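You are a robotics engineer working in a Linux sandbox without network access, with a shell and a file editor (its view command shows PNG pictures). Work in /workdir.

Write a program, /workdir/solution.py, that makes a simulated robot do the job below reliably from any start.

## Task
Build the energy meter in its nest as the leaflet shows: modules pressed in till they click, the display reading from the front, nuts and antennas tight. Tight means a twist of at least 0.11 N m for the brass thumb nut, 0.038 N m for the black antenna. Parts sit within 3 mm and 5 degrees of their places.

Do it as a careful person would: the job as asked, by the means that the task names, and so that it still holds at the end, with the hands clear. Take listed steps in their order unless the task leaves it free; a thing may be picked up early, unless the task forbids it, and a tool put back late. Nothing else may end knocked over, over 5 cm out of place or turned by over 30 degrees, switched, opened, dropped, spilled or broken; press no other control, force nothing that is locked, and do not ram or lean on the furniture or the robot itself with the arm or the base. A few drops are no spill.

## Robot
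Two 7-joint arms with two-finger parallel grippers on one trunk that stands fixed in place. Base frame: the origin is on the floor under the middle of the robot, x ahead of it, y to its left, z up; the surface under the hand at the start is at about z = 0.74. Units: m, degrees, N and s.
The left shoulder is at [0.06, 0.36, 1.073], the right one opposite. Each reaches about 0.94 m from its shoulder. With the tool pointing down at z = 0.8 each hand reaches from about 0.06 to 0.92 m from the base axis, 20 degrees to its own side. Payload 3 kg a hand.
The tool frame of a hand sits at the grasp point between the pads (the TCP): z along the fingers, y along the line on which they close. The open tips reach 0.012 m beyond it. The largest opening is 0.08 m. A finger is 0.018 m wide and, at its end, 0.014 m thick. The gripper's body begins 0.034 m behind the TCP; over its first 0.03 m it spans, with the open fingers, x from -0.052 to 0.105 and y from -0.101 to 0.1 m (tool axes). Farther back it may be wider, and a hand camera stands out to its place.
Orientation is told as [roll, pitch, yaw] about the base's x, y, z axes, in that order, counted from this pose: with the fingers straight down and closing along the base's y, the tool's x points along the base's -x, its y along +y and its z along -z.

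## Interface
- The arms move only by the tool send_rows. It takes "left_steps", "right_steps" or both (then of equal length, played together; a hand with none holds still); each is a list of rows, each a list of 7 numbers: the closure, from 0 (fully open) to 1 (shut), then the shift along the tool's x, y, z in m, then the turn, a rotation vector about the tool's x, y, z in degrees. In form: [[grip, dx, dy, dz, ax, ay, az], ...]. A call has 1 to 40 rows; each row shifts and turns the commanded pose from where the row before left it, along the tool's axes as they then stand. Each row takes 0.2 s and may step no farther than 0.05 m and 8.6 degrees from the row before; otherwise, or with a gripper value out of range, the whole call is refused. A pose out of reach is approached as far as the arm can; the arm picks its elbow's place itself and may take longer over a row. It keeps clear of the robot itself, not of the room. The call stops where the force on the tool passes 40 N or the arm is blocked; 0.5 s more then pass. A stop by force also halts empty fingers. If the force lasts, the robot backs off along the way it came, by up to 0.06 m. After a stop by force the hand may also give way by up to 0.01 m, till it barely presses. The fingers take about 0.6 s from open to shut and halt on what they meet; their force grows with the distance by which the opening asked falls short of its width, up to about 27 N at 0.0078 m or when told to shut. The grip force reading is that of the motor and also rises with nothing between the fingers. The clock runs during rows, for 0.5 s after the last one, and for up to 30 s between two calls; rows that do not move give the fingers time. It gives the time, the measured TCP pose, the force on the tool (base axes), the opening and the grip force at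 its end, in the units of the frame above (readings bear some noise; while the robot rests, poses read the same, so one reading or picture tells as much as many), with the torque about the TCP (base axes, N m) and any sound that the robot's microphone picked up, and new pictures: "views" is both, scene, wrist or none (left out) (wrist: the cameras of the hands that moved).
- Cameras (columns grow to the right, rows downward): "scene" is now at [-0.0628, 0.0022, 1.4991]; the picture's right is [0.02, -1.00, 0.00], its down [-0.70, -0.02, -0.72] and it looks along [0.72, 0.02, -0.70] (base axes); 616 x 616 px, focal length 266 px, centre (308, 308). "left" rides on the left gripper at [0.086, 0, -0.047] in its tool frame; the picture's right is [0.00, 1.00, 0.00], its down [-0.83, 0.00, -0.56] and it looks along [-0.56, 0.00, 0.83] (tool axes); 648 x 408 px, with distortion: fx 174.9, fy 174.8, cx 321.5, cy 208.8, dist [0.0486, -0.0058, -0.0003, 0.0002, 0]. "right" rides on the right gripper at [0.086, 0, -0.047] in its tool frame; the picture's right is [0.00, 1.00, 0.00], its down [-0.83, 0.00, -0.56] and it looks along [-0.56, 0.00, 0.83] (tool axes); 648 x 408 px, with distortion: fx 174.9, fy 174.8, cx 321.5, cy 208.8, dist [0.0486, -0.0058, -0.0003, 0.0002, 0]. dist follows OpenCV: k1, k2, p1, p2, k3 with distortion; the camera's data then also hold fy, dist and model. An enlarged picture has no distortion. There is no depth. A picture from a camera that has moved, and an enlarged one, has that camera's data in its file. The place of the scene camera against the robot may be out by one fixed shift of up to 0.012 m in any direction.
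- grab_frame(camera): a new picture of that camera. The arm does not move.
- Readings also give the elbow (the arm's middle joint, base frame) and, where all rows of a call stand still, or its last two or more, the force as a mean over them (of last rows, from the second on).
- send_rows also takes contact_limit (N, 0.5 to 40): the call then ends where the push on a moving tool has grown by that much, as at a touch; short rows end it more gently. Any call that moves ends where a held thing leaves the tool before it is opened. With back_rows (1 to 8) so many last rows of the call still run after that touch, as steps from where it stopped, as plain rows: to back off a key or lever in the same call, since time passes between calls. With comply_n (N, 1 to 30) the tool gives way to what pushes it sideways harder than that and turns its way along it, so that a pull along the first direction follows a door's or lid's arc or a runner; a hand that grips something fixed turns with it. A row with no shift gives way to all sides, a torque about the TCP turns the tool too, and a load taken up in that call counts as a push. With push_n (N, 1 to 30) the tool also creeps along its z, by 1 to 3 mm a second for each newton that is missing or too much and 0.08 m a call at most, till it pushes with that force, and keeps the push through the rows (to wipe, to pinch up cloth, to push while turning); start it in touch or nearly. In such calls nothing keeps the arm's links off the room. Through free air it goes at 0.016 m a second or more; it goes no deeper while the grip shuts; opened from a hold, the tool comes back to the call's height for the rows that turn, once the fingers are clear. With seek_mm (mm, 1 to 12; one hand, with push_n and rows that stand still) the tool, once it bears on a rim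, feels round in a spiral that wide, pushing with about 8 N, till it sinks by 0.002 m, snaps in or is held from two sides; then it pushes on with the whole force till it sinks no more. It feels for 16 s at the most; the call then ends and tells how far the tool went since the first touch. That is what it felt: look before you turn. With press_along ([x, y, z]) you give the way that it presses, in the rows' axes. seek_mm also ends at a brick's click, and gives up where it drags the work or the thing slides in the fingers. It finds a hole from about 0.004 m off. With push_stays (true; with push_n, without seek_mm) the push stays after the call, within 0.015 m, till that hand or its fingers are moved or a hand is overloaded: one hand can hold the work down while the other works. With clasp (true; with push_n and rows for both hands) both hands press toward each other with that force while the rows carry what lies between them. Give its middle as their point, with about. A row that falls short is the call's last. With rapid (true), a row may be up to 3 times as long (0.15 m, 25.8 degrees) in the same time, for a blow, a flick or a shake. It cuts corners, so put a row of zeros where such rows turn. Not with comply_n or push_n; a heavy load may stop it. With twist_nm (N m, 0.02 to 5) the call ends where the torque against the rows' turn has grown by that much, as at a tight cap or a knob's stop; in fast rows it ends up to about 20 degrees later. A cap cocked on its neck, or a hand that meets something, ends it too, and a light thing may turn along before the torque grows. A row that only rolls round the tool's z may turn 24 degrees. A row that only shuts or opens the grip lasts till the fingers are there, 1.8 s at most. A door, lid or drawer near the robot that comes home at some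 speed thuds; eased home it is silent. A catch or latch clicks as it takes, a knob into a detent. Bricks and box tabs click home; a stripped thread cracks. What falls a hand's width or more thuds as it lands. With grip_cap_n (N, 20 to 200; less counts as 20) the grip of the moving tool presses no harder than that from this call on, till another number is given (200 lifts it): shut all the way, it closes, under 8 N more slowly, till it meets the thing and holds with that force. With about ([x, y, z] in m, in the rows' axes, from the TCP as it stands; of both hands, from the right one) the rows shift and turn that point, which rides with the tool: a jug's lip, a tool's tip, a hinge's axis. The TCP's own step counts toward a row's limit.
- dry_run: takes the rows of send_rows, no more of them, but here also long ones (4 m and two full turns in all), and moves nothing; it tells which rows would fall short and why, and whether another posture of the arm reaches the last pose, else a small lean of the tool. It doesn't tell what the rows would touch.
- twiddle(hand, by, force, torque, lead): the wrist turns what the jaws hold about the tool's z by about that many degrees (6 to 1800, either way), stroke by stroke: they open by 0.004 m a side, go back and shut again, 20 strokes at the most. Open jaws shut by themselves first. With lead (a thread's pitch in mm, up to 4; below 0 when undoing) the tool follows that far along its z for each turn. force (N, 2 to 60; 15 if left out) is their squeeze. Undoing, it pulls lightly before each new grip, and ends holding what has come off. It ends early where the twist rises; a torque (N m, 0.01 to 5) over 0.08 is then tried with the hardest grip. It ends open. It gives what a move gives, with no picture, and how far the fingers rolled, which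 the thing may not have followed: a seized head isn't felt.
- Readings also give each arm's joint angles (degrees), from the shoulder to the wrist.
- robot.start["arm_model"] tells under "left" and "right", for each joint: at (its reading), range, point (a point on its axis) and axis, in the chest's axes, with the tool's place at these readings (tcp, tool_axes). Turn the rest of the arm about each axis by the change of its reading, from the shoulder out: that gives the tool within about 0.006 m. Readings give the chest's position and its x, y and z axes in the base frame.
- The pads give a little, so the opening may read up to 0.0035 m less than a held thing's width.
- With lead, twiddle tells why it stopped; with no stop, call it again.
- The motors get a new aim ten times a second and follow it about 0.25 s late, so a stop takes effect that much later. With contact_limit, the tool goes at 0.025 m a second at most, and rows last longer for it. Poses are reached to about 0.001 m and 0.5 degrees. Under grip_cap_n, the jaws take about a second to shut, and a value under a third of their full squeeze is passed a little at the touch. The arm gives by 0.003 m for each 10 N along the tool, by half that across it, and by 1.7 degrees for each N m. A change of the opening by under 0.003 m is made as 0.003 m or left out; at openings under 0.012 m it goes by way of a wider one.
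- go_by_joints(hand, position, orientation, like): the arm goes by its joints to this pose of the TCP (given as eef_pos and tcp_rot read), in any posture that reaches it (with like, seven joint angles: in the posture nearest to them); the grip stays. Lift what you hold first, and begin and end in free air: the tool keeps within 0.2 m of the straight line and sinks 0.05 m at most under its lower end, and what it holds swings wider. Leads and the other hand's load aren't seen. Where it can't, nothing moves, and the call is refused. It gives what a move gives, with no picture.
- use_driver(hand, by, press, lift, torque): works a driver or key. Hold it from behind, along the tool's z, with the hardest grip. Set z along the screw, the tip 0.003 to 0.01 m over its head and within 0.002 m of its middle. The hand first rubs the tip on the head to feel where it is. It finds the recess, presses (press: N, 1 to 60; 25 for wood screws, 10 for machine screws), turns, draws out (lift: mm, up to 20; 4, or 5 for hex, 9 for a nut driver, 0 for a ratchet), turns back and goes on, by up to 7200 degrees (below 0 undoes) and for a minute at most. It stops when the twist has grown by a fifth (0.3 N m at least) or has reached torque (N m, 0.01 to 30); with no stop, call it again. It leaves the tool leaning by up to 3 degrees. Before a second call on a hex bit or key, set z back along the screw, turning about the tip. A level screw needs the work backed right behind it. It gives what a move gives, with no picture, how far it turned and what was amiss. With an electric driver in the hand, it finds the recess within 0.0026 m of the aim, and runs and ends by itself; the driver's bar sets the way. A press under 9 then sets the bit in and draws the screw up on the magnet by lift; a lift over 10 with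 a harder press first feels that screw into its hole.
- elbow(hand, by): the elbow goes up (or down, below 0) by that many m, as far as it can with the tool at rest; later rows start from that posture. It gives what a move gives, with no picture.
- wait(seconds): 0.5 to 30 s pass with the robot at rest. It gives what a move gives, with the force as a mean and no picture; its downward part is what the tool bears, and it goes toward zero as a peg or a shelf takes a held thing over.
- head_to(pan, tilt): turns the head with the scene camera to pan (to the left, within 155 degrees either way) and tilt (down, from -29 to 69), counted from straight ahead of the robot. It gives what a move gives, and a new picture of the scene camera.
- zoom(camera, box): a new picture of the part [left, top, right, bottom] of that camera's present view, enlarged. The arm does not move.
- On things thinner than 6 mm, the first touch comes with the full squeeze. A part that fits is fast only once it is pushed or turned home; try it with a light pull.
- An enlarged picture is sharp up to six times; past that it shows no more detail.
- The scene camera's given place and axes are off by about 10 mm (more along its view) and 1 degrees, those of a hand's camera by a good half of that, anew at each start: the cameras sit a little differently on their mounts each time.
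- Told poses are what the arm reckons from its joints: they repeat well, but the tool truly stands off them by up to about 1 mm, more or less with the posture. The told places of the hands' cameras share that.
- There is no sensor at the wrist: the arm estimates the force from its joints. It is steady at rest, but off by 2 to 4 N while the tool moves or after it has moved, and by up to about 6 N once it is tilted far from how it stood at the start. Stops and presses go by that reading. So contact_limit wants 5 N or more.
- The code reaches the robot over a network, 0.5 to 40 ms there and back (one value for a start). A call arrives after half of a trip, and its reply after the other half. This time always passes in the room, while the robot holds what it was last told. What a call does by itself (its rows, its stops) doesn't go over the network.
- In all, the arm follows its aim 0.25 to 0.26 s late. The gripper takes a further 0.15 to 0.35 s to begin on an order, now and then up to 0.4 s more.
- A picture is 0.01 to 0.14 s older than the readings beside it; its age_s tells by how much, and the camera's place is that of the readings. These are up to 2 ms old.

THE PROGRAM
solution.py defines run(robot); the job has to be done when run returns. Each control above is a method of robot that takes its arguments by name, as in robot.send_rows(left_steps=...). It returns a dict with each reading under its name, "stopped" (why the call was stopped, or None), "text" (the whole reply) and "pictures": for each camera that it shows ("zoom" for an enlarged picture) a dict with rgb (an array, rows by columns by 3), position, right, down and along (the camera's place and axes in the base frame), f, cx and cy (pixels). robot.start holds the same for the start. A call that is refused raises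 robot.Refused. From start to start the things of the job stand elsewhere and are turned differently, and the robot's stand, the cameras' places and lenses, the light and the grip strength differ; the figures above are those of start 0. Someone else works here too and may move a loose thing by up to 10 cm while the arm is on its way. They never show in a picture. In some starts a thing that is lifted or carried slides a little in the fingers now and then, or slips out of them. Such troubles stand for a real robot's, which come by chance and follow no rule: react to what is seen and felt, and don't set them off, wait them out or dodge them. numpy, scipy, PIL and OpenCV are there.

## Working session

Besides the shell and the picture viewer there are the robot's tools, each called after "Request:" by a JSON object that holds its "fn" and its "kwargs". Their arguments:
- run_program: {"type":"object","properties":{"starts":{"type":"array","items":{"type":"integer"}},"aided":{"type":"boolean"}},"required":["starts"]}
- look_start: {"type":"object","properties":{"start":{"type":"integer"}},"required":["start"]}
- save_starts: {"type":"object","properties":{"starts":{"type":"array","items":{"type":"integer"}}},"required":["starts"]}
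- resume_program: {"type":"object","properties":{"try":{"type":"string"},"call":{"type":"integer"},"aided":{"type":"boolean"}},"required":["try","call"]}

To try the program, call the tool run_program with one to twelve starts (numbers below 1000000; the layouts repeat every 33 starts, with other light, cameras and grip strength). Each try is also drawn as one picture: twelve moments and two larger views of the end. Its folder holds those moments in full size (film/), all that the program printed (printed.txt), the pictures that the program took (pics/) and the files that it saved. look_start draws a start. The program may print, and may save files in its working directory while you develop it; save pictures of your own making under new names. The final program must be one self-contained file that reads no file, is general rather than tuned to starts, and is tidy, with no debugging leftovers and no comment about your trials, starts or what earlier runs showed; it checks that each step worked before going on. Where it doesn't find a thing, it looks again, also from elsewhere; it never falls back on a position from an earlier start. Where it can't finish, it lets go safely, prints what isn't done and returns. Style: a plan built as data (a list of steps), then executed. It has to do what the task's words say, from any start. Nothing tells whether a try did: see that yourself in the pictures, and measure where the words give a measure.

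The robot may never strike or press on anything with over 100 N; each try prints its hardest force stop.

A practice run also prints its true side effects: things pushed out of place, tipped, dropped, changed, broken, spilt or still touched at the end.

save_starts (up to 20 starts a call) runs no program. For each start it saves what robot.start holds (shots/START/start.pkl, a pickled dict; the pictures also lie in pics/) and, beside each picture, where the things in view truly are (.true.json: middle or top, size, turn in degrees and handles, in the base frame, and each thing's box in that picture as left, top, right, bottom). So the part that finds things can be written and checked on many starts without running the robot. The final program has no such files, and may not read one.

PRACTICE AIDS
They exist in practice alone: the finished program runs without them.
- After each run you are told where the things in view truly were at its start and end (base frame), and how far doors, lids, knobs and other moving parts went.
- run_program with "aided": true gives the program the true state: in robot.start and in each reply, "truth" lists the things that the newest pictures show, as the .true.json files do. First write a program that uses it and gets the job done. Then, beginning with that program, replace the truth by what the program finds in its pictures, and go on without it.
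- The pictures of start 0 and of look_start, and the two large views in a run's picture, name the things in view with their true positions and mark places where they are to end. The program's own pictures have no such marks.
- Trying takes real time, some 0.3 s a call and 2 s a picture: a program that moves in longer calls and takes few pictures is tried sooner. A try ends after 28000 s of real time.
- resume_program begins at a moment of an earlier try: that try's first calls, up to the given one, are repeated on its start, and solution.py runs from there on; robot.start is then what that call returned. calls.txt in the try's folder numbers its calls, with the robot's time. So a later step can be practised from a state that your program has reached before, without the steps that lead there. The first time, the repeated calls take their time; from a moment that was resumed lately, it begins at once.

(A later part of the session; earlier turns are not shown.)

Request:
{"fn": "run_program", "kwargs": {"starts": [0,2,4,65,73,41,43,44,45,46,47,48]}}

```text
start 0: the program ran to its end; ended at 2575 s after 1168 calls; force stops 1, the hardest at 40 N; side effects: none; picture: runs/030_start0/film.png
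truly, at the start (base frame, m): green power board middle [0.735, 0.22, 0.765], turned -90.0 degrees; purple logic board middle [0.599, 0.212, 0.76], turned 33.0 degrees; white meter cover middle [0.505, 0.0, 0.753], turned 59.0 degrees; cream spacer middle [0.473, -0.211, 0.752], turned -94.0 degrees; cream spacer middle [0.835, -0.285, 0.752], turned 55.0 degrees; cream spacer middle [0.674, -0.352, 0.76], turned -150.0 degrees; cream spacer middle [0.714, -0.331, 0.76], turned -146.0 degrees; black supply module middle [0.747, -0.175, 0.756], turned -90.0 degrees; blue transformer middle [0.781, 0.034, 0.755], turned 16.0 degrees; blue transformer middle [0.545, -0.375, 0.749], turned -119.0 degrees; blue transformer middle [0.635, -0.286, 0.755], turned 115.0 degrees; display module middle [0.674, -0.176, 0.754], turned -54.0 degrees; brown radio module middle [0.68, -0.265, 0.754], turned -90.0 degrees; brass thumb nut middle [0.56, -0.165, 0.754], turned -90.0 degrees; brass thumb nut middle [0.56, -0.217, 0.754], turned -90.0 degrees; brass thumb nut middle [0.56, -0.269, 0.754], turned -90.0 degrees
truly, at the end (base frame, m): green power board middle [0.644, -0.011, 0.77], turned -90.0 degrees; purple logic board middle [0.644, -0.009, 0.794], turned -90.0 degrees; white meter cover middle [0.645, 0.005, 0.798], turned -90.0 degrees; cream spacer middle [0.666, 0.07, 0.775], turned 178.0 degrees; cream spacer middle [0.666, -0.06, 0.775], turned 114.0 degrees; cream spacer middle [0.624, -0.06, 0.775], turned 62.0 degrees; cream spacer middle [0.624, 0.069, 0.775], turned -105.0 degrees; black supply module middle [0.644, 0.043, 0.772], turned -90.0 degrees; blue transformer middle [0.644, 0.011, 0.773], turned -90.0 degrees; blue transformer middle [0.644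, -0.037, 0.773], turned -90.0 degrees; blue transformer middle [0.644, -0.013, 0.773], turned -90.0 degrees; display module middle [0.644, 0.039, 0.796], turned -90.0 degrees; brown radio module middle [0.644, -0.031, 0.796], turned -90.0 degrees; brass thumb nut middle [0.666, 0.07, 0.813], turned 24.0 degrees; brass thumb nut middle [0.624, 0.07, 0.813], turned 37.0 degrees; brass thumb nut middle [0.666, -0.06, 0.813], turned 129.0 degrees
lay logic board: the left arm was stopped: stopped in row 5 (left hand): the held thing left the tool; the commanded pose is now the measured one
lay logic board: the right arm was stopped: stopped in row 17 (right hand): the held thing left the tool; the commanded pose is now the measured one
lay logic board: the logic board has slipped from the fingers
press display: the display has slipped from the fingers
screw thumb nut: the right arm was stopped: stopped in row 5 (right hand): the held thing left the tool; the commanded pose is now the measured one
screw antenna: the antenna has slipped from the fingers

start 2: the program ran to its end; ended at 2659 s after 1251 calls; force stops 0; side effects: none; picture: runs/030_start2/film.png
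truly, at the start (base frame, m): green power board middle [0.785, 0.22, 0.765], turned -90.0 degrees; purple logic board middle [0.604, 0.245, 0.754], turned -32.0 degrees; white meter cover middle [0.544, 0.042, 0.753], turned 46.0 degrees; cream spacer middle [0.429, -0.258, 0.752], turned 32.0 degrees; cream spacer middle [0.716, -0.301, 0.76], turned -115.0 degrees; cream spacer middle [0.654, -0.176, 0.76], turned 89.0 degrees; cream spacer middle [0.862, -0.291, 0.752], turned 99.0 degrees; black supply module middle [0.797, -0.175, 0.756], turned -90.0 degrees; blue transformer middle [0.65, -0.308, 0.755], turned -56.0 degrees; blue transformer middle [0.622, -0.375, 0.747], turned -49.0 degrees; blue transformer middle [0.684, -0.353, 0.755], turned -96.0 degrees; display module middle [0.73, -0.195, 0.754], turned -90.0 degrees; brown radio module middle [0.747, -0.257, 0.754], turned 115.0 degrees; brass thumb nut middle [0.61, -0.165, 0.754], turned -90.0 degrees; brass thumb nut middle [0.61, -0.217, 0.754], turned -90.0 degrees; brass thumb nut middle [0.61, -0.269, 0.754], turned -90.0 degrees
truly, at the end (base frame, m): green power board middle [0.695, -0.01, 0.77], turned -90.0 degrees; purple logic board middle [0.695, -0.012, 0.794], turned -90.0 degrees; white meter cover middle [0.695, 0.005, 0.798], turned -90.0 degrees; cream spacer middle [0.674, -0.061, 0.775], turned 166.0 degrees; cream spacer middle [0.674, 0.069, 0.775], turned -83.0 degrees; cream spacer middle [0.716, 0.069, 0.775], turned 105.0 degrees; cream spacer middle [0.716, -0.061, 0.775], turned 55.0 degrees; black supply module middle [0.695, 0.044, 0.772], turned -90.0 degrees; blue transformer middle [0.695, 0.012, 0.773], turned 90.0 degrees; blue transformer middle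 [0.695, -0.012, 0.773], turned 90.0 degrees; display module middle [0.695, 0.036, 0.796], turned -90.0 degrees; brown radio module middle [0.695, -0.034, 0.796], turned -90.0 degrees; brass thumb nut middle [0.716, 0.069, 0.813], turned 153.0 degrees; brass thumb nut middle [0.674, 0.069, 0.813], turned -68.0 degrees; brass thumb nut middle [0.715, -0.061, 0.813], turned 67.0 degrees; brass thumb nut middle [0.673, -0.061, 0.813], turned -3.0 degrees
lay power board: the power board has slipped from the fingers
lay spacer: the spacer has slipped from the fingers
press display: the display is not where it was seen
press radio module: the radio module has slipped from the fingers
lay cover: the cover has slipped from the fingers
screw thumb nut: the thumb nut has slipped from the fingers

start 4: the program ran to its end; ended at 2344 s after 1010 calls; force stops 0; side effects: none; picture: runs/030_start4/film.png
truly, at the start (base frame, m): green power board middle [0.604, 0.259, 0.762], turned -2.0 degrees; purple logic board middle [0.583, 0.338, 0.76], turned 1.0 degrees; white meter cover middle [0.47, 0.156, 0.753], turned -172.0 degrees; cream spacer middle [0.626, -0.25, 0.76], turned -156.0 degrees; cream spacer middle [0.806, -0.098, 0.752], turned -169.0 degrees; cream spacer middle [0.838, -0.164, 0.752], turned -152.0 degrees; cream spacer middle [0.816, -0.213, 0.752], turned -63.0 degrees; black supply module middle [0.726, -0.084, 0.756], turned 176.0 degrees; blue transformer middle [0.734, -0.233, 0.755], turned -107.0 degrees; blue transformer middle [0.612, -0.089, 0.755], turned 61.0 degrees; blue transformer middle [0.877, -0.163, 0.747], turned -9.0 degrees; display module middle [0.68, -0.095, 0.754], turned -90.0 degrees; brown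 radio module middle [0.68, -0.165, 0.754], turned -90.0 degrees; brass thumb nut middle [0.56, -0.065, 0.754], turned -90.0 degrees; brass thumb nut middle [0.56, -0.117, 0.754], turned -90.0 degrees; brass thumb nut middle [0.56, -0.169, 0.754], turned -90.0 degrees
truly, at the end (base frame, m): green power board middle [0.643, 0.089, 0.77], turned -90.0 degrees; purple logic board middle [0.644, 0.089, 0.794], turned -90.0 degrees; white meter cover middle [0.644, 0.105, 0.798], turned -90.0 degrees; cream spacer middle [0.666, 0.039, 0.776], turned 115.0 degrees; cream spacer middle [0.666, 0.17, 0.775], turned -1.0 degrees; cream spacer middle [0.623, 0.17, 0.775], turned -15.0 degrees; cream spacer middle [0.624, 0.039, 0.775], turned 115.0 degrees; black supply module middle [0.643, 0.143, 0.772], turned -90.0 degrees; blue transformer middle [0.643, 0.087, 0.773], turned 90.0 degrees; blue transformer middle [0.643, 0.111, 0.773], turned 90.0 degrees; blue transformer middle [0.643, 0.063, 0.773], turned 90.0 degrees; display module middle [0.644, 0.137, 0.796], turned -90.0 degrees; brown radio module middle [0.643, 0.067, 0.796], turned -90.0 degrees; brass thumb nut middle [0.665, 0.17, 0.813], turned 151.0 degrees; brass thumb nut middle [0.623, 0.17, 0.813], turned 148.0 degrees; brass thumb nut middle [0.665, 0.04, 0.813], turned 108.0 degrees
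screw thumb nut: the thumb nut has slipped from the fingers
screw antenna: the antenna has slipped from the fingers

start 65: the program ran to its end; ended at 2493 s after 1053 calls; force stops 0; side effects: none; picture: runs/030_start65/film.png
truly, at the start (base frame, m): green power board middle [0.46, 0.238, 0.753], turned -43.0 degrees; purple logic board middle [0.49, 0.006, 0.752], turned -124.0 degrees; white meter cover middle [0.645, 0.259, 0.757], turned 105.0 degrees; cream spacer middle [0.65, -0.324, 0.76], turned 166.0 degrees; cream spacer middle [0.807, -0.114, 0.752], turned -55.0 degrees; cream spacer middle [0.679, -0.378, 0.752], turned 143.0 degrees; cream spacer middle [0.714, -0.259, 0.76], turned 59.0 degrees; black supply module middle [0.725, -0.18, 0.756], turned 143.0 degrees; blue transformer middle [0.74, 0.083, 0.755], turned 180.0 degrees; blue transformer middle [0.643, -0.219, 0.755], turned 118.0 degrees; blue transformer middle [0.61, -0.368, 0.751], turned -93.0 degrees; display module middle [0.68, -0.195, 0.754], turned -90.0 degrees; brown radio module middle [0.664, -0.273, 0.754], turned 89.0 degrees; brass thumb nut middle [0.56, -0.165, 0.754], turned -90.0 degrees; brass thumb nut middle [0.569, -0.21, 0.754], turned -155.0 degrees; brass thumb nut middle [0.56, -0.269, 0.754], turned -90.0 degrees
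truly, at the end (base frame, m): green power board middle [0.645, -0.01, 0.77], turned -90.0 degrees; purple logic board middle [0.645, -0.01, 0.794], turned -90.0 degrees; white meter cover middle [0.645, 0.005, 0.798], turned -90.0 degrees; cream spacer middle [0.665, -0.06, 0.775], turned -20.0 degrees; cream spacer middle [0.666, 0.069, 0.775], turned -41.0 degrees; cream spacer middle [0.623, -0.06, 0.775], turned -35.0 degrees; cream spacer middle [0.624, 0.07, 0.775], turned -156.0 degrees; black supply module middle [0.645, 0.044, 0.772], turned -90.0 degrees; blue transformer middle [0.645, 0.012, 0.773], turned -89.0 degrees; blue transformer middle [0.645, -0.012, 0.773], turned -90.0 degrees; blue transformer middle [0.645, -0.036, 0.773], turned -90.0 degrees; display module middle [0.645, 0.038, 0.796], turned -90.0 degrees; brown radio module middle [0.645, -0.032, 0.796], turned -90.0 degrees; brass thumb nut middle [0.665, 0.07, 0.813], turned 105.0 degrees; brass thumb nut middle [0.623, 0.07, 0.813], turned -65.0 degrees; brass thumb nut middle [0.665, -0.06, 0.813], turned -113.0 degrees

start 73: the program ran to its end; ended at 2572 s after 1160 calls; force stops 0; side effects: none; picture: runs/030_start73/film.png
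truly, at the start (base frame, m): green power board middle [0.69, 0.391, 0.765], turned 94.0 degrees; purple logic board middle [0.532, 0.425, 0.754], turned -54.0 degrees; white meter cover middle [0.447, 0.15, 0.749], turned 107.0 degrees; cream spacer middle [0.813, -0.221, 0.752], turned 69.0 degrees; cream spacer middle [0.417, -0.105, 0.752], turned 68.0 degrees; cream spacer middle [0.416, -0.023, 0.752], turned 77.0 degrees; cream spacer middle [0.781, -0.204, 0.76], turned 143.0 degrees; black supply module middle [0.747, -0.025, 0.756], turned -90.0 degrees; blue transformer middle [0.536, -0.217, 0.753], turned -90.0 degrees; blue transformer middle [0.758, 0.014, 0.755], turned -105.0 degrees; blue transformer middle [0.85, -0.114, 0.747], turned 60.0 degrees; display module middle [0.68, -0.045, 0.754], turned -90.0 degrees; brown radio module middle [0.68, -0.115, 0.754], turned -90.0 degrees; brass thumb nut middle [0.56, -0.015, 0.754], turned -90.0 degrees; brass thumb nut middle [0.574, -0.07, 0.754], turned -72.0 degrees; brass thumb nut middle [0.56, -0.119, 0.754], turned -90.0 degrees
truly, at the end (base frame, m): green power board middle [0.643, 0.139, 0.77], turned -90.0 degrees; purple logic board middle [0.645, 0.141, 0.794], turned -90.0 degrees; white meter cover middle [0.644, 0.155, 0.798], turned -90.0 degrees; cream spacer middle [0.623, 0.09, 0.775], turned -3.0 degrees; cream spacer middle [0.623, 0.22, 0.775], turned -37.0 degrees; cream spacer middle [0.665, 0.22, 0.775], turned 72.0 degrees; cream spacer middle [0.664, 0.09, 0.775], turned -94.0 degrees; black supply module middle [0.644, 0.193, 0.772], turned -90.0 degrees; blue transformer middle [0.643, 0.113, 0.773], turned -90.0 degrees; blue transformer middle [0.644, 0.161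, 0.773], turned 90.0 degrees; blue transformer middle [0.643, 0.137, 0.773], turned 90.0 degrees; display module middle [0.645, 0.189, 0.796], turned -90.0 degrees; brown radio module middle [0.645, 0.119, 0.796], turned -90.0 degrees; brass thumb nut middle [0.665, 0.22, 0.813], turned -147.0 degrees; brass thumb nut middle [0.623, 0.22, 0.813], turned -158.0 degrees; brass thumb nut middle [0.665, 0.09, 0.813], turned -79.0 degrees
lay power board: the power board has turned in the fingers
press transformer: the transformer sits askew in the fingers
lay spacer: the spacer is not where it was seen

start 41: the program ran to its end; ended at 2461 s after 1123 calls; force stops 0; side effects: none; picture: runs/030_start41/film.png
truly, at the start (base frame, m): green power board middle [0.735, 0.27, 0.765], turned -90.0 degrees; purple logic board middle [0.642, 0.33, 0.761], turned 93.0 degrees; white meter cover middle [0.555, 0.068, 0.757], turned -90.0 degrees; cream spacer middle [0.692, -0.277, 0.76], turned -169.0 degrees; cream spacer middle [0.631, -0.328, 0.752], turned 49.0 degrees; cream spacer middle [0.779, -0.271, 0.76], turned 65.0 degrees; cream spacer middle [0.769, -0.322, 0.746], turned 179.0 degrees; black supply module middle [0.747, -0.125, 0.756], turned -90.0 degrees; blue transformer middle [0.597, -0.248, 0.755], turned 126.0 degrees; blue transformer middle [0.45, -0.277, 0.747], turned 75.0 degrees; blue transformer middle [0.806, -0.087, 0.749], turned -31.0 degrees; display module middle [0.68, -0.145, 0.754], turned -90.0 degrees; brown radio module middle [0.68, -0.215, 0.754], turned -90.0 degrees; brass thumb nut middle [0.568, -0.097, 0.754], turned 128.0 degrees; brass thumb nut middle [0.56, -0.167, 0.754], turned -90.0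 degrees; brass thumb nut middle [0.56, -0.219, 0.754], turned -90.0 degrees
truly, at the end (base frame, m): green power board middle [0.645, 0.04, 0.77], turned -90.0 degrees; purple logic board middle [0.644, 0.039, 0.794], turned -91.0 degrees; white meter cover middle [0.645, 0.055, 0.798], turned -90.0 degrees; cream spacer middle [0.665, 0.12, 0.775], turned -49.0 degrees; cream spacer middle [0.665, -0.01, 0.775], turned 65.0 degrees; cream spacer middle [0.623, 0.119, 0.775], turned 96.0 degrees; cream spacer middle [0.623, -0.011, 0.775], turned 128.0 degrees; black supply module middle [0.645, 0.094, 0.772], turned -90.0 degrees; blue transformer middle [0.645, 0.038, 0.773], turned -90.0 degrees; blue transformer middle [0.645, 0.014, 0.773], turned -90.0 degrees; blue transformer middle [0.645, 0.062, 0.773], turned 90.0 degrees; display module middle [0.645, 0.087, 0.796], turned -91.0 degrees; brown radio module middle [0.644, 0.017, 0.796], turned -91.0 degrees; brass thumb nut middle [0.665, 0.12, 0.813], turned -40.0 degrees; brass thumb nut middle [0.623, 0.12, 0.813], turned 46.0 degrees; brass thumb nut middle [0.665, -0.01, 0.813], turned 174.0 degrees
press transformer: the right arm was stopped: stopped in row 4 (right hand): the held thing left the tool; the commanded pose is now the measured one

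start 43: the program ran to its end; ended at 2626 s after 1263 calls; force stops 0; side effects: none; picture: runs/030_start43/film.png
truly, at the start (base frame, m): green power board middle [0.735, 0.27, 0.765], turned -90.0 degrees; purple logic board middle [0.647, 0.27, 0.763], turned -90.0 degrees; white meter cover middle [0.49, 0.065, 0.753], turned -57.0 degrees; cream spacer middle [0.666, -0.298, 0.76], turned 117.0 degrees; cream spacer middle [0.535, -0.302, 0.76], turned -142.0 degrees; cream spacer middle [0.603, -0.29, 0.76], turned -169.0 degrees; cream spacer middle [0.579, -0.32, 0.752], turned -11.0 degrees; black supply module middle [0.747, -0.125, 0.756], turned -90.0 degrees; blue transformer middle [0.904, -0.261, 0.747], turned 45.0 degrees; blue transformer middle [0.8, 0.044, 0.75], turned 35.0 degrees; blue transformer middle [0.805, -0.007, 0.749], turned -4.0 degrees; display module middle [0.666, -0.15, 0.754], turned 35.0 degrees; brown radio module middle [0.68, -0.215, 0.754], turned -90.0 degrees; brass thumb nut middle [0.56, -0.115, 0.754], turned -90.0 degrees; brass thumb nut middle [0.56, -0.167, 0.754], turned -90.0 degrees; brass thumb nut middle [0.56, -0.219, 0.754], turned -90.0 degrees
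truly, at the end (base frame, m): green power board middle [0.644, 0.04, 0.77], turned -90.0 degrees; purple logic board middle [0.645, 0.04, 0.794], turned -90.0 degrees; white meter cover middle [0.645, 0.055, 0.798], turned -90.0 degrees; cream spacer middle [0.624, 0.12, 0.775], turned 104.0 degrees; cream spacer middle [0.665, -0.009, 0.775], turned 177.0 degrees; cream spacer middle [0.666, 0.12, 0.776], turned -9.0 degrees; cream spacer middle [0.624, -0.009, 0.775], turned -78.0 degrees; black supply module middle [0.644, 0.094, 0.772], turned -90.0 degrees; blue transformer middle [0.644, 0.014, 0.773], turned 90.0 degrees; blue transformer middle [0.644, 0.062, 0.773], turned -90.0 degrees; blue transformer middle [0.644, 0.038, 0.773], turned -91.0 degrees; display module middle [0.645, 0.088, 0.796], turned -90.0 degrees; brown radio module middle [0.645, 0.018, 0.796], turned -90.0 degrees; brass thumb nut middle [0.665, 0.12, 0.813], turned 110.0 degrees; brass thumb nut middle [0.623, 0.12, 0.813], turned 23.0 degrees; brass thumb nut middle [0.665, -0.01, 0.813], turned 159.0 degrees
press supply module: the supply module has been moved
press transformer: no hand gets at the transformer where it was
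press transformer: no transformer is to be seen
solution.py:2209: UserWarning: Gimbal lock detected. Setting third angle to zero since it is not possible to uniquely determine all angles.
  _wrap(_G,'plan_move',lambda m,t,*a: L('  plan %.0fs'%t,m.arm.name,DT(a[2]@m.grasp),'>',DT(m.goal@m.grasp),'w',m.width,'last',m.last,'cost %.1f'%m.cost))
press transformer: the right arm was stopped: stopped in row 23 (right hand): the held thing left the tool; the commanded pose is now the measured one
press transformer: the right arm was stopped: stopped in row 4 (right hand): the held thing left the tool; the commanded pose is now the measured one
screw thumb nut: the right arm was stopped: stopped in row 25 (right hand): the held thing left the tool; the commanded pose is now the measured one

start 44: the program ran to its end; ended at 2457 s after 1094 calls; force stops 0; side effects: none; picture: runs/030_start44/film.png
truly, at the start (base frame, m): green power board middle [0.73, 0.193, 0.765], turned 82.0 degrees; purple logic board middle [0.477, 0.022, 0.746], turned -87.0 degrees; white meter cover middle [0.51, 0.212, 0.753], turned -171.0 degrees; cream spacer middle [0.777, -0.125, 0.76], turned -175.0 degrees; cream spacer middle [0.799, 0.087, 0.752], turned -24.0 degrees; cream spacer middle [0.854, -0.263, 0.752], turned 113.0 degrees; cream spacer middle [0.761, -0.34, 0.76], turned -103.0 degrees; black supply module middle [0.752, -0.186, 0.756], turned 104.0 degrees; blue transformer middle [0.515, -0.172, 0.751], turned 167.0 degrees; blue transformer middle [0.758, -0.077, 0.755], turned -56.0 degrees; blue transformer middle [0.683, -0.37, 0.752], turned -90.0 degrees; display module middle [0.68, -0.195, 0.754], turned -90.0 degrees; brown radio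 module middle [0.68, -0.265, 0.754], turned -90.0 degrees; brass thumb nut middle [0.56, -0.165, 0.754], turned -90.0 degrees; brass thumb nut middle [0.56, -0.217, 0.754], turned -90.0 degrees; brass thumb nut middle [0.56, -0.269, 0.754], turned -90.0 degrees
truly, at the end (base frame, m): green power board middle [0.644, -0.011, 0.77], turned -90.0 degrees; purple logic board middle [0.645, -0.011, 0.794], turned -90.0 degrees; white meter cover middle [0.645, 0.005, 0.798], turned -90.0 degrees; cream spacer middle [0.666, 0.069, 0.775], turned -147.0 degrees; cream spacer middle [0.624, 0.069, 0.775], turned -84.0 degrees; cream spacer middle [0.666, -0.061, 0.775], turned -22.0 degrees; cream spacer middle [0.624, -0.061, 0.775], turned 71.0 degrees; black supply module middle [0.645, 0.043, 0.772], turned -90.0 degrees; blue transformer middle [0.644, -0.013, 0.773], turned 90.0 degrees; blue transformer middle [0.644, 0.011, 0.773], turned 89.0 degrees; blue transformer middle [0.644, -0.037, 0.773], turned 90.0 degrees; display module middle [0.645, 0.037, 0.796], turned -90.0 degrees; brown radio module middle [0.645, -0.033, 0.796], turned -90.0 degrees; brass thumb nut middle [0.665, 0.069, 0.813], turned 123.0 degrees; brass thumb nut middle [0.623, 0.069, 0.813], turned 50.0 degrees; brass thumb nut middle [0.665, -0.061, 0.813], turned 53.0 degrees
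press supply module: the supply module is not where it was seen
press transformer: the left arm has no way to its goal
lay cover: the cover has been moved

start 45: the program ran to its end; ended at 2612 s after 1156 calls; force stops 0; side effects: none; picture: runs/030_start45/film.png
truly, at the start (base frame, m): green power board middle [0.785, 0.22, 0.765], turned -90.0 degrees; purple logic board middle [0.542, 0.26, 0.751], turned -111.0 degrees; white meter cover middle [0.562, 0.106, 0.753], turned 3.0 degrees; cream spacer middle [0.512, -0.333, 0.752], turned 9.0 degrees; cream spacer middle [0.793, -0.091, 0.76], turned -146.0 degrees; cream spacer middle [0.855, -0.147, 0.752], turned 72.0 degrees; cream spacer middle [0.782, -0.306, 0.76], turned -85.0 degrees; black supply module middle [0.797, -0.175, 0.756], turned -90.0 degrees; blue transformer middle [0.688, -0.256, 0.755], turned -136.0 degrees; blue transformer middle [0.938, -0.316, 0.747], turned -21.0 degrees; blue transformer middle [0.83, -0.324, 0.755], turned 7.0 degrees; display module middle [0.73, -0.195, 0.754], turned -90.0 degrees; brown radio module middle [0.742, -0.254, 0.754], turned 16.0 degrees; brass thumb nut middle [0.61, -0.165, 0.754], turned -90.0 degrees; brass thumb nut middle [0.61, -0.217, 0.754], turned -90.0 degrees; brass thumb nut middle [0.61, -0.269, 0.754], turned -90.0 degrees
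truly, at the end (base frame, m): green power board middle [0.695, -0.011, 0.77], turned -90.0 degrees; purple logic board middle [0.694, -0.011, 0.794], turned -90.0 degrees; white meter cover middle [0.695, 0.004, 0.798], turned -90.0 degrees; cream spacer middle [0.673, -0.061, 0.775], turned 158.0 degrees; cream spacer middle [0.716, 0.069, 0.775], turned -115.0 degrees; cream spacer middle [0.673, 0.069, 0.775], turned -94.0 degrees; cream spacer middle [0.715, -0.061, 0.775], turned 74.0 degrees; black supply module middle [0.695, 0.043, 0.772], turned -90.0 degrees; blue transformer middle [0.695, 0.011, 0.773], turned 90.0 degrees; blue transformer middle [0.695, -0.037, 0.773], turned 90.0 degrees; blue transformer middle [0.695, -0.013, 0.773], turned 90.0 degrees; display module middle [0.694, 0.037, 0.796], turned -90.0 degrees; brown radio module middle [0.694, -0.033, 0.796], turned -90.0 degrees; brass thumb nut middle [0.715, 0.069, 0.813], turned 134.0 degrees; brass thumb nut middle [0.673, 0.069, 0.813], turned 112.0 degrees; brass thumb nut middle [0.715, -0.061, 0.813], turned 69.0 degrees
press transformer: no hand gets at the transformer where it was
lay spacer: the spacer is not where it was seen
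press radio module: the radio module is not where it was seen
press radio module: the radio module has been moved
screw thumb nut: the thumb nut sits askew in the fingers

start 46: the program ran to its end; ended at 2491 s after 1110 calls; force stops 0; side effects: none; picture: runs/030_start46/film.png
truly, at the start (base frame, m): green power board middle [0.739, 0.19, 0.765], turned -154.0 degrees; purple logic board middle [0.56, 0.178, 0.752], turned 94.0 degrees; white meter cover middle [0.537, -0.045, 0.753], turned 152.0 degrees; cream spacer middle [0.715, -0.393, 0.76], turned 125.0 degrees; cream spacer middle [0.432, -0.311, 0.752], turned -32.0 degrees; cream spacer middle [0.805, -0.422, 0.746], turned 0.0 degrees; cream spacer middle [0.821, -0.371, 0.76], turned -66.0 degrees; black supply module middle [0.797, -0.225, 0.756], turned -90.0 degrees; blue transformer middle [0.8, -0.143, 0.755], turned -77.0 degrees; blue transformer middle [0.938, -0.277, 0.747], turned 43.0 degrees; blue transformer middle [0.848, -0.314, 0.75], turned -14.0 degrees; display module middle [0.73, -0.245, 0.754], turned -90.0 degrees; brown radio module middle [0.72, -0.306, 0.754], turned 85.0 degrees; brass thumb nut middle [0.61, -0.215, 0.754], turned -90.0 degrees; brass thumb nut middle [0.61, -0.267, 0.754], turned -90.0 degrees; brass thumb nut middle [0.61, -0.319, 0.754], turned -90.0 degrees
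truly, at the end (base frame, m): green power board middle [0.695, -0.061, 0.77], turned -90.0 degrees; purple logic board middle [0.694, -0.061, 0.794], turned -90.0 degrees; white meter cover middle [0.695, -0.045, 0.798], turned -90.0 degrees; cream spacer middle [0.674, 0.019, 0.775], turned 95.0 degrees; cream spacer middle [0.674, -0.111, 0.775], turned 143.0 degrees; cream spacer middle [0.716, 0.02, 0.775], turned 68.0 degrees; black supply module middle [0.695, -0.007, 0.772], turned -90.0 degrees; blue transformer middle [0.695, -0.039, 0.773], turned 90.0 degrees; blue transformer middle [0.695, -0.063, 0.773], turned 90.0 degrees; display module middle [0.694, -0.013, 0.796], turned -90.0 degrees; brown radio module middle [0.694, -0.083, 0.796], turned -90.0 degrees; brass thumb nut middle [0.715, 0.02, 0.813], turned -179.0 degrees; brass thumb nut middle [0.673, 0.02, 0.813], turned 127.0 degrees; brass thumb nut middle [0.715, -0.11, 0.813], turned 116.0 degrees; brass thumb nut middle [0.673, -0.11, 0.813], turned -79.0 degrees; black antenna middle [0.712, -0.139, 0.831], turned 48.0 degrees
solution.py:2209: UserWarning: Gimbal lock detected. Setting third angle to zero since it is not possible to uniquely determine all angles.
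  _wrap(_G,'plan_move',lambda m,t,*a: L('  plan %.0fs'%t,m.arm.name,DT(a[2]@m.grasp),'>',DT(m.goal@m.grasp),'w',m.width,'last',m.last,'cost %.1f'%m.cost))
press transformer: no hand gets at the transformer where it was
lay spacer: the spacer has turned in the fingers

start 47: the program ran to its end; ended at 1599 s after 1279 calls; force stops 0; side effects: em coil on the floor; picture: runs/030_start47/film.png
truly, at the start (base frame, m): green power board middle [0.736, 0.371, 0.763], turned -128.0 degrees; purple logic board middle [0.567, 0.074, 0.753], turned 95.0 degrees; white meter cover middle [0.435, 0.189, 0.749], turned 147.0 degrees; cream spacer middle [0.532, -0.118, 0.752], turned -42.0 degrees; cream spacer middle [0.711, -0.22, 0.76], turned 48.0 degrees; cream spacer middle [0.641, -0.278, 0.752], turned -87.0 degrees; cream spacer middle [0.783, -0.144, 0.76], turned -71.0 degrees; black supply module middle [0.797, -0.075, 0.756], turned -90.0 degrees; blue transformer middle [0.852, 0.034, 0.747], turned -59.0 degrees; blue transformer middle [0.813, -0.111, 0.755], turned 153.0 degrees; blue transformer middle [0.799, -0.032, 0.755], turned 93.0 degrees; display module middle [0.712, -0.08, 0.754], turned -2.0 degrees; brown radio module middle [0.716, -0.161, 0.754], turned 85.0 degrees; brass thumb nut middle [0.61, -0.065, 0.754], turned -90.0 degrees; brass thumb nut middle [0.61, -0.117, 0.754], turned -90.0 degrees; brass thumb nut middle [0.61, -0.169, 0.754], turned -90.0 degrees
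truly, at the end (base frame, m): green power board middle [0.694, 0.089, 0.77], turned -90.0 degrees; purple logic board middle [0.567, 0.074, 0.753], turned 95.0 degrees; white meter cover middle [0.435, 0.189, 0.749], turned 147.0 degrees; cream spacer middle [0.532, -0.118, 0.752], turned -42.0 degrees; cream spacer middle [0.711, -0.22, 0.76], turned 48.0 degrees; cream spacer middle [0.641, -0.278, 0.752], turned -87.0 degrees; cream spacer middle [0.783, -0.144, 0.76], turned -71.0 degrees; black supply module middle [0.694, 0.143, 0.772], turned -90.0 degrees; blue transformer middle [0.409, 0.283, 0.007], turned 26.0 degrees; blue transformer middle [0.694, 0.087, 0.773], turned 90.0 degrees; blue transformer middle [0.694, 0.111, 0.773], turned 91.0 degrees; display module middle [0.712, -0.08, 0.754], turned -2.0 degrees; brown radio module middle [0.716, -0.161, 0.754], turned 85.0 degrees; brass thumb nut middle [0.61, -0.065, 0.754], turned -90.0 degrees; brass thumb nut middle [0.61, -0.117, 0.754], turned -90.0 degrees; brass thumb nut middle [0.61, -0.169, 0.754], turned -90.0 degrees
press transformer: the left arm was stopped: stopped in row 19 (left hand): the held thing left the tool; the commanded pose is now the measured one
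press transformer: the transformer is not where it was seen
press transformer: no transformer is to be seen
press transformer: no transformer is to be seen
press transformer: no transformer is to be seen
press transformer: no transformer is to be seen
press transformer: no transformer is to be seen
press transformer: no transformer is to be seen
press transformer: no transformer is to be seen
press transformer: no transformer is to be seen
press transformer: no transformer is to be seen
press transformer: no transformer is to be seen
press transformer: no transformer is to be seen
press transformer: no transformer is to be seen
press transformer: no transformer is to be seen
press transformer: no transformer is to be seen

start 48: the program ran to its end; ended at 2416 s after 1040 calls; force stops 0; side effects: none; picture: runs/030_start48/film.png
truly, at the start (base frame, m): green power board middle [0.785, 0.22, 0.765], turned -90.0 degrees; purple logic board middle [0.649, 0.249, 0.761], turned 19.0 degrees; white meter cover middle [0.498, 0.049, 0.749], turned 97.0 degrees; cream spacer middle [0.813, -0.344, 0.76], turned 178.0 degrees; cream spacer middle [0.82, -0.071, 0.76], turned -131.0 degrees; cream spacer middle [0.49, -0.328, 0.752], turned -88.0 degrees; cream spacer middle [0.743, -0.373, 0.752], turned -48.0 degrees; black supply module middle [0.797, -0.175, 0.756], turned -90.0 degrees; blue transformer middle [0.733, -0.322, 0.755], turned 28.0 degrees; blue transformer middle [0.494, -0.213, 0.747], turned 150.0 degrees; blue transformer middle [0.871, -0.279, 0.747], turned -28.0 degrees; display module middle [0.713, -0.176, 0.754], turned 75.0 degrees; brown radio module middle [0.73, -0.265, 0.754], turned -90.0 degrees;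 brass thumb nut middle [0.61, -0.165, 0.754], turned -90.0 degrees; brass thumb nut middle [0.61, -0.217, 0.754], turned -90.0 degrees; brass thumb nut middle [0.61, -0.269, 0.754], turned -90.0 degrees
truly, at the end (base frame, m): green power board middle [0.693, -0.012, 0.77], turned -90.0 degrees; purple logic board middle [0.694, -0.01, 0.794], turned -89.0 degrees; white meter cover middle [0.694, 0.004, 0.798], turned -90.0 degrees; cream spacer middle [0.673, 0.07, 0.775], turned -15.0 degrees; cream spacer middle [0.715, 0.07, 0.775], turned 140.0 degrees; cream spacer middle [0.673, -0.061, 0.775], turned 33.0 degrees; cream spacer middle [0.714, -0.061, 0.775], turned -33.0 degrees; black supply module middle [0.693, 0.042, 0.772], turned -90.0 degrees; blue transformer middle [0.693, -0.014, 0.773], turned -90.0 degrees; blue transformer middle [0.693, 0.01, 0.773], turned 90.0 degrees; blue transformer middle [0.693, -0.038, 0.773], turned 90.0 degrees; display module middle [0.694, 0.038, 0.796], turned -89.0 degrees; brown radio module middle [0.694, -0.032, 0.796], turned -89.0 degrees; brass thumb nut middle [0.715, 0.069, 0.813], turned 130.0 degrees; brass thumb nut middle [0.673, 0.069, 0.813], turned -5.0 degrees; brass thumb nut middle [0.715, -0.061, 0.813], turned 178.0 degrees
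```

```bash
cd /workdir/dev; for r in ../runs/030_*; do echo $r $(grep -h RESULT $r/log.txt); done; grep -n "STEP\|!!" ../runs/030_start47/log.txt | head -30; cat lq
```

```text
../runs/030_start0 1166 6078s RESULT True
../runs/030_start2 1249 5986s RESULT True
../runs/030_start4 1007 5572s RESULT True
../runs/030_start41 1121 5875s RESULT True
../runs/030_start43 1261 6245s RESULT True
../runs/030_start44 1092 5738s RESULT True
../runs/030_start45 1154 5961s RESULT True
../runs/030_start46 1108 6004s RESULT True
../runs/030_start47 1276 2877s RESULT False
../runs/030_start48 1038 6285s RESULT True
../runs/030_start65 1051 5737s RESULT True
../runs/030_start73 1158 6052s RESULT True
2:   0    0s STEP 0 take bearings
26:  51  109s STEP 1 survey
39:  60  449s STEP 2 set aside antenna
54: 107  612s STEP 3 lay power board
80: 142  705s STEP 4 press supply module
106: 203  879s STEP 5 press transformer
149: 305 1175s STEP 6 press transformer
172: 354 1285s !! press transformer: the left arm was stopped: stopped in row 19 (left hand): the held thing left the tool; the commanded pose is now the measured one 
209: 471 1541s !! press transformer: the transformer is not where it was seen 
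238: 539 1725s STEP 7 press transformer
251: 591 1810s !! press transformer: no transformer is to be seen 
262: 643 1889s !! press transformer: no transformer is to be seen 
274: 696 1977s !! press transformer: no transformer is to be seen 
285: 748 2062s !! press transformer: no transformer is to be seen 
296: 800 2140s !! press transformer: no transformer is to be seen 
308: 853 2218s !! press transformer: no transformer is to be seen 
319: 905 2296s !! press transformer: no transformer is to be seen 
331: 958 2380s !! press transformer: no transformer is to be seen 
342:1010 2455s !! press transformer: no transformer is to be seen 
354:1063 2547s !! press transformer: no transformer is to be seen 
365:1115 2630s !! press transformer: no transformer is to be seen 
376:1167 2704s !! press transformer: no transformer is to be seen 
389:1224 2794s !! press transformer: no transformer is to be seen 
400:1276 2877s !! press transformer: no transformer is to be seen 
401:1276 2877s !! GAVE UP 7
#!/bin/bash
# lq RUN FROMCALL TOCALL [extra grep -v]
awk -v a=$2 -v b=$3 '$1>=a && $1<=b' /workdir/runs/$1/log.txt | grep -v "fit \|  nest\|lsq\|trued\|  mark\|elbow\|SNAP\|^ *File\|${4:-zzzz}" | sed 's/the commanded pose is now the measured one//; s/send_rows //; s/ \+/ /g; s/cycle [a-z ]*: //; s/ *F \[[^]]*\]//; s/off \[.*//; s/moved \[.*//; s/^ *\([0-9]*\) [0-9]*s/\1/; s/{.contact_limit.: \([0-9]*\)}/cl\1/; s/stopped in row \([0-9]*\) ([a-z]* hand):/r\1/; s/\(w [0-9.]\{4\}\)[0-9]*/\1/; s/\.0\b//g; s/\[ /[/g; s/\. / /g; s/\.\]/]/g; s/thumb //;s/ module//' | cut -c1-${W:-150}
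```

View /workdir/runs/030_start47/film.png

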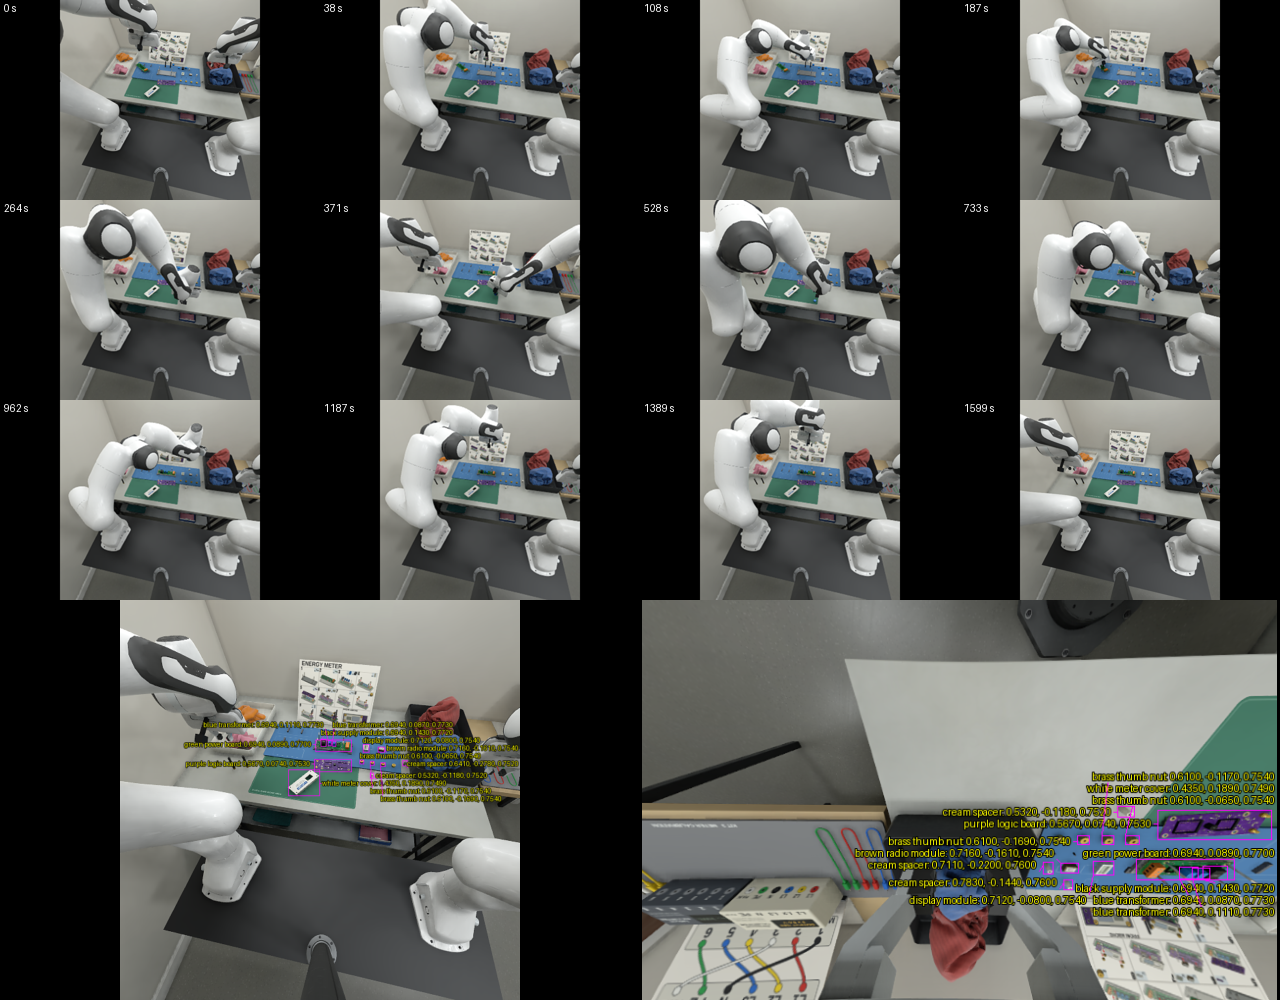

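```bash
cd /workdir/dev; W=190 ./lq 030_start47 300 380; sed -n 345,360p ../runs/030_start47/calls.txt | cut -c1-300
```

```text
301 home [693.3 111.5 784.4] [-90 0.3 -0.1]
302  cl7 [693.1 111.5 785.8] gap 19.2 
303  {'push_n': 28, 'seek_mm': 3} [696 111.6 784.8] gap 19.2 the left tool went since the first touch: [0.0028, -0.0001, -0.0009]|heard: snap|r3 it sank and bears again, or is held from two 
303 pushed [696 111.6 784.8] [-3.6 0.7 3.2] True
305 STEP 6 press transformer
310 locate transformer 0.64 [852 34.2 745.6] y-70.6 t90 
314 refine transformer 0.72 [851.9 34.3 745.3] y-29.7 t90 
318 refine transformer 0.82 [851.6 34.1 745.6] y149.4 t90 
318 plan 0s left [844.9 45.2 745.9] [-30.6 90 151.8] > [694.8 87.6 784.8] [-90.1 -0 0 ] w 20 last True cost inf
318 plan 0s left [844.9 45.2 745.9] [-30.6 90 151.8] > [694.8 87.6 784.8] [-90.1 -0 0 ] w 20 last True cost inf
318 plan 0s left [846.9 35.3 757.4] [-15 -24 0] > [374.3 -28.5 757.4] [-165 -24 0] w 27.5 last True cost 2.4
318 rough left [846.9 35.3 757.4] [-15 -24 0] cost 2.4
324 refine transformer 0.67 [851.6 34.1 745.6] y-29 t90 
334  cl6 [374 -29.2 757.8] gap 25.9 r13 touch
340 locate transformer 0.57 [369.9 -30.4 746.2] y-168.7 t90 
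340 plan 2s left [380.1 -36.2 755.6] [150.6 -35 0 ] > [379.3 -29.8 760.1] [0 55 -0] w 20 last False cost 3.8
347 refine transformer 0.68 [370.4 -30.9 746 ] y141.3 t90 
354  {} [379.9 -33.5 809.4] gap 0 heard: thud|r19 the held thing left the tool
354 !! press transformer: the left arm was stopped: r19 the held thing left the tool; 
360 detect transformer 0s 
369 detect transformer 2s 0.51
373 detect transformer 0s 
380 detect transformer 0s 
345 538.6 s elbow
346 539.6 s wait
347 539.6 s zoom
348 540.4 s send_rows
349 543.3 s send_rows
350 544.4 s wait
351 545.9 s send_rows
352 547.4 s send_rows
353 547.4 s dry_run
354 551.6 s send_rows
355 552.6 s wait
356 554.1 s send_rows
357 554.2 s dry_run
358 558.7 s send_rows
359 559.7 s wait
360 559.7 s zoom
```

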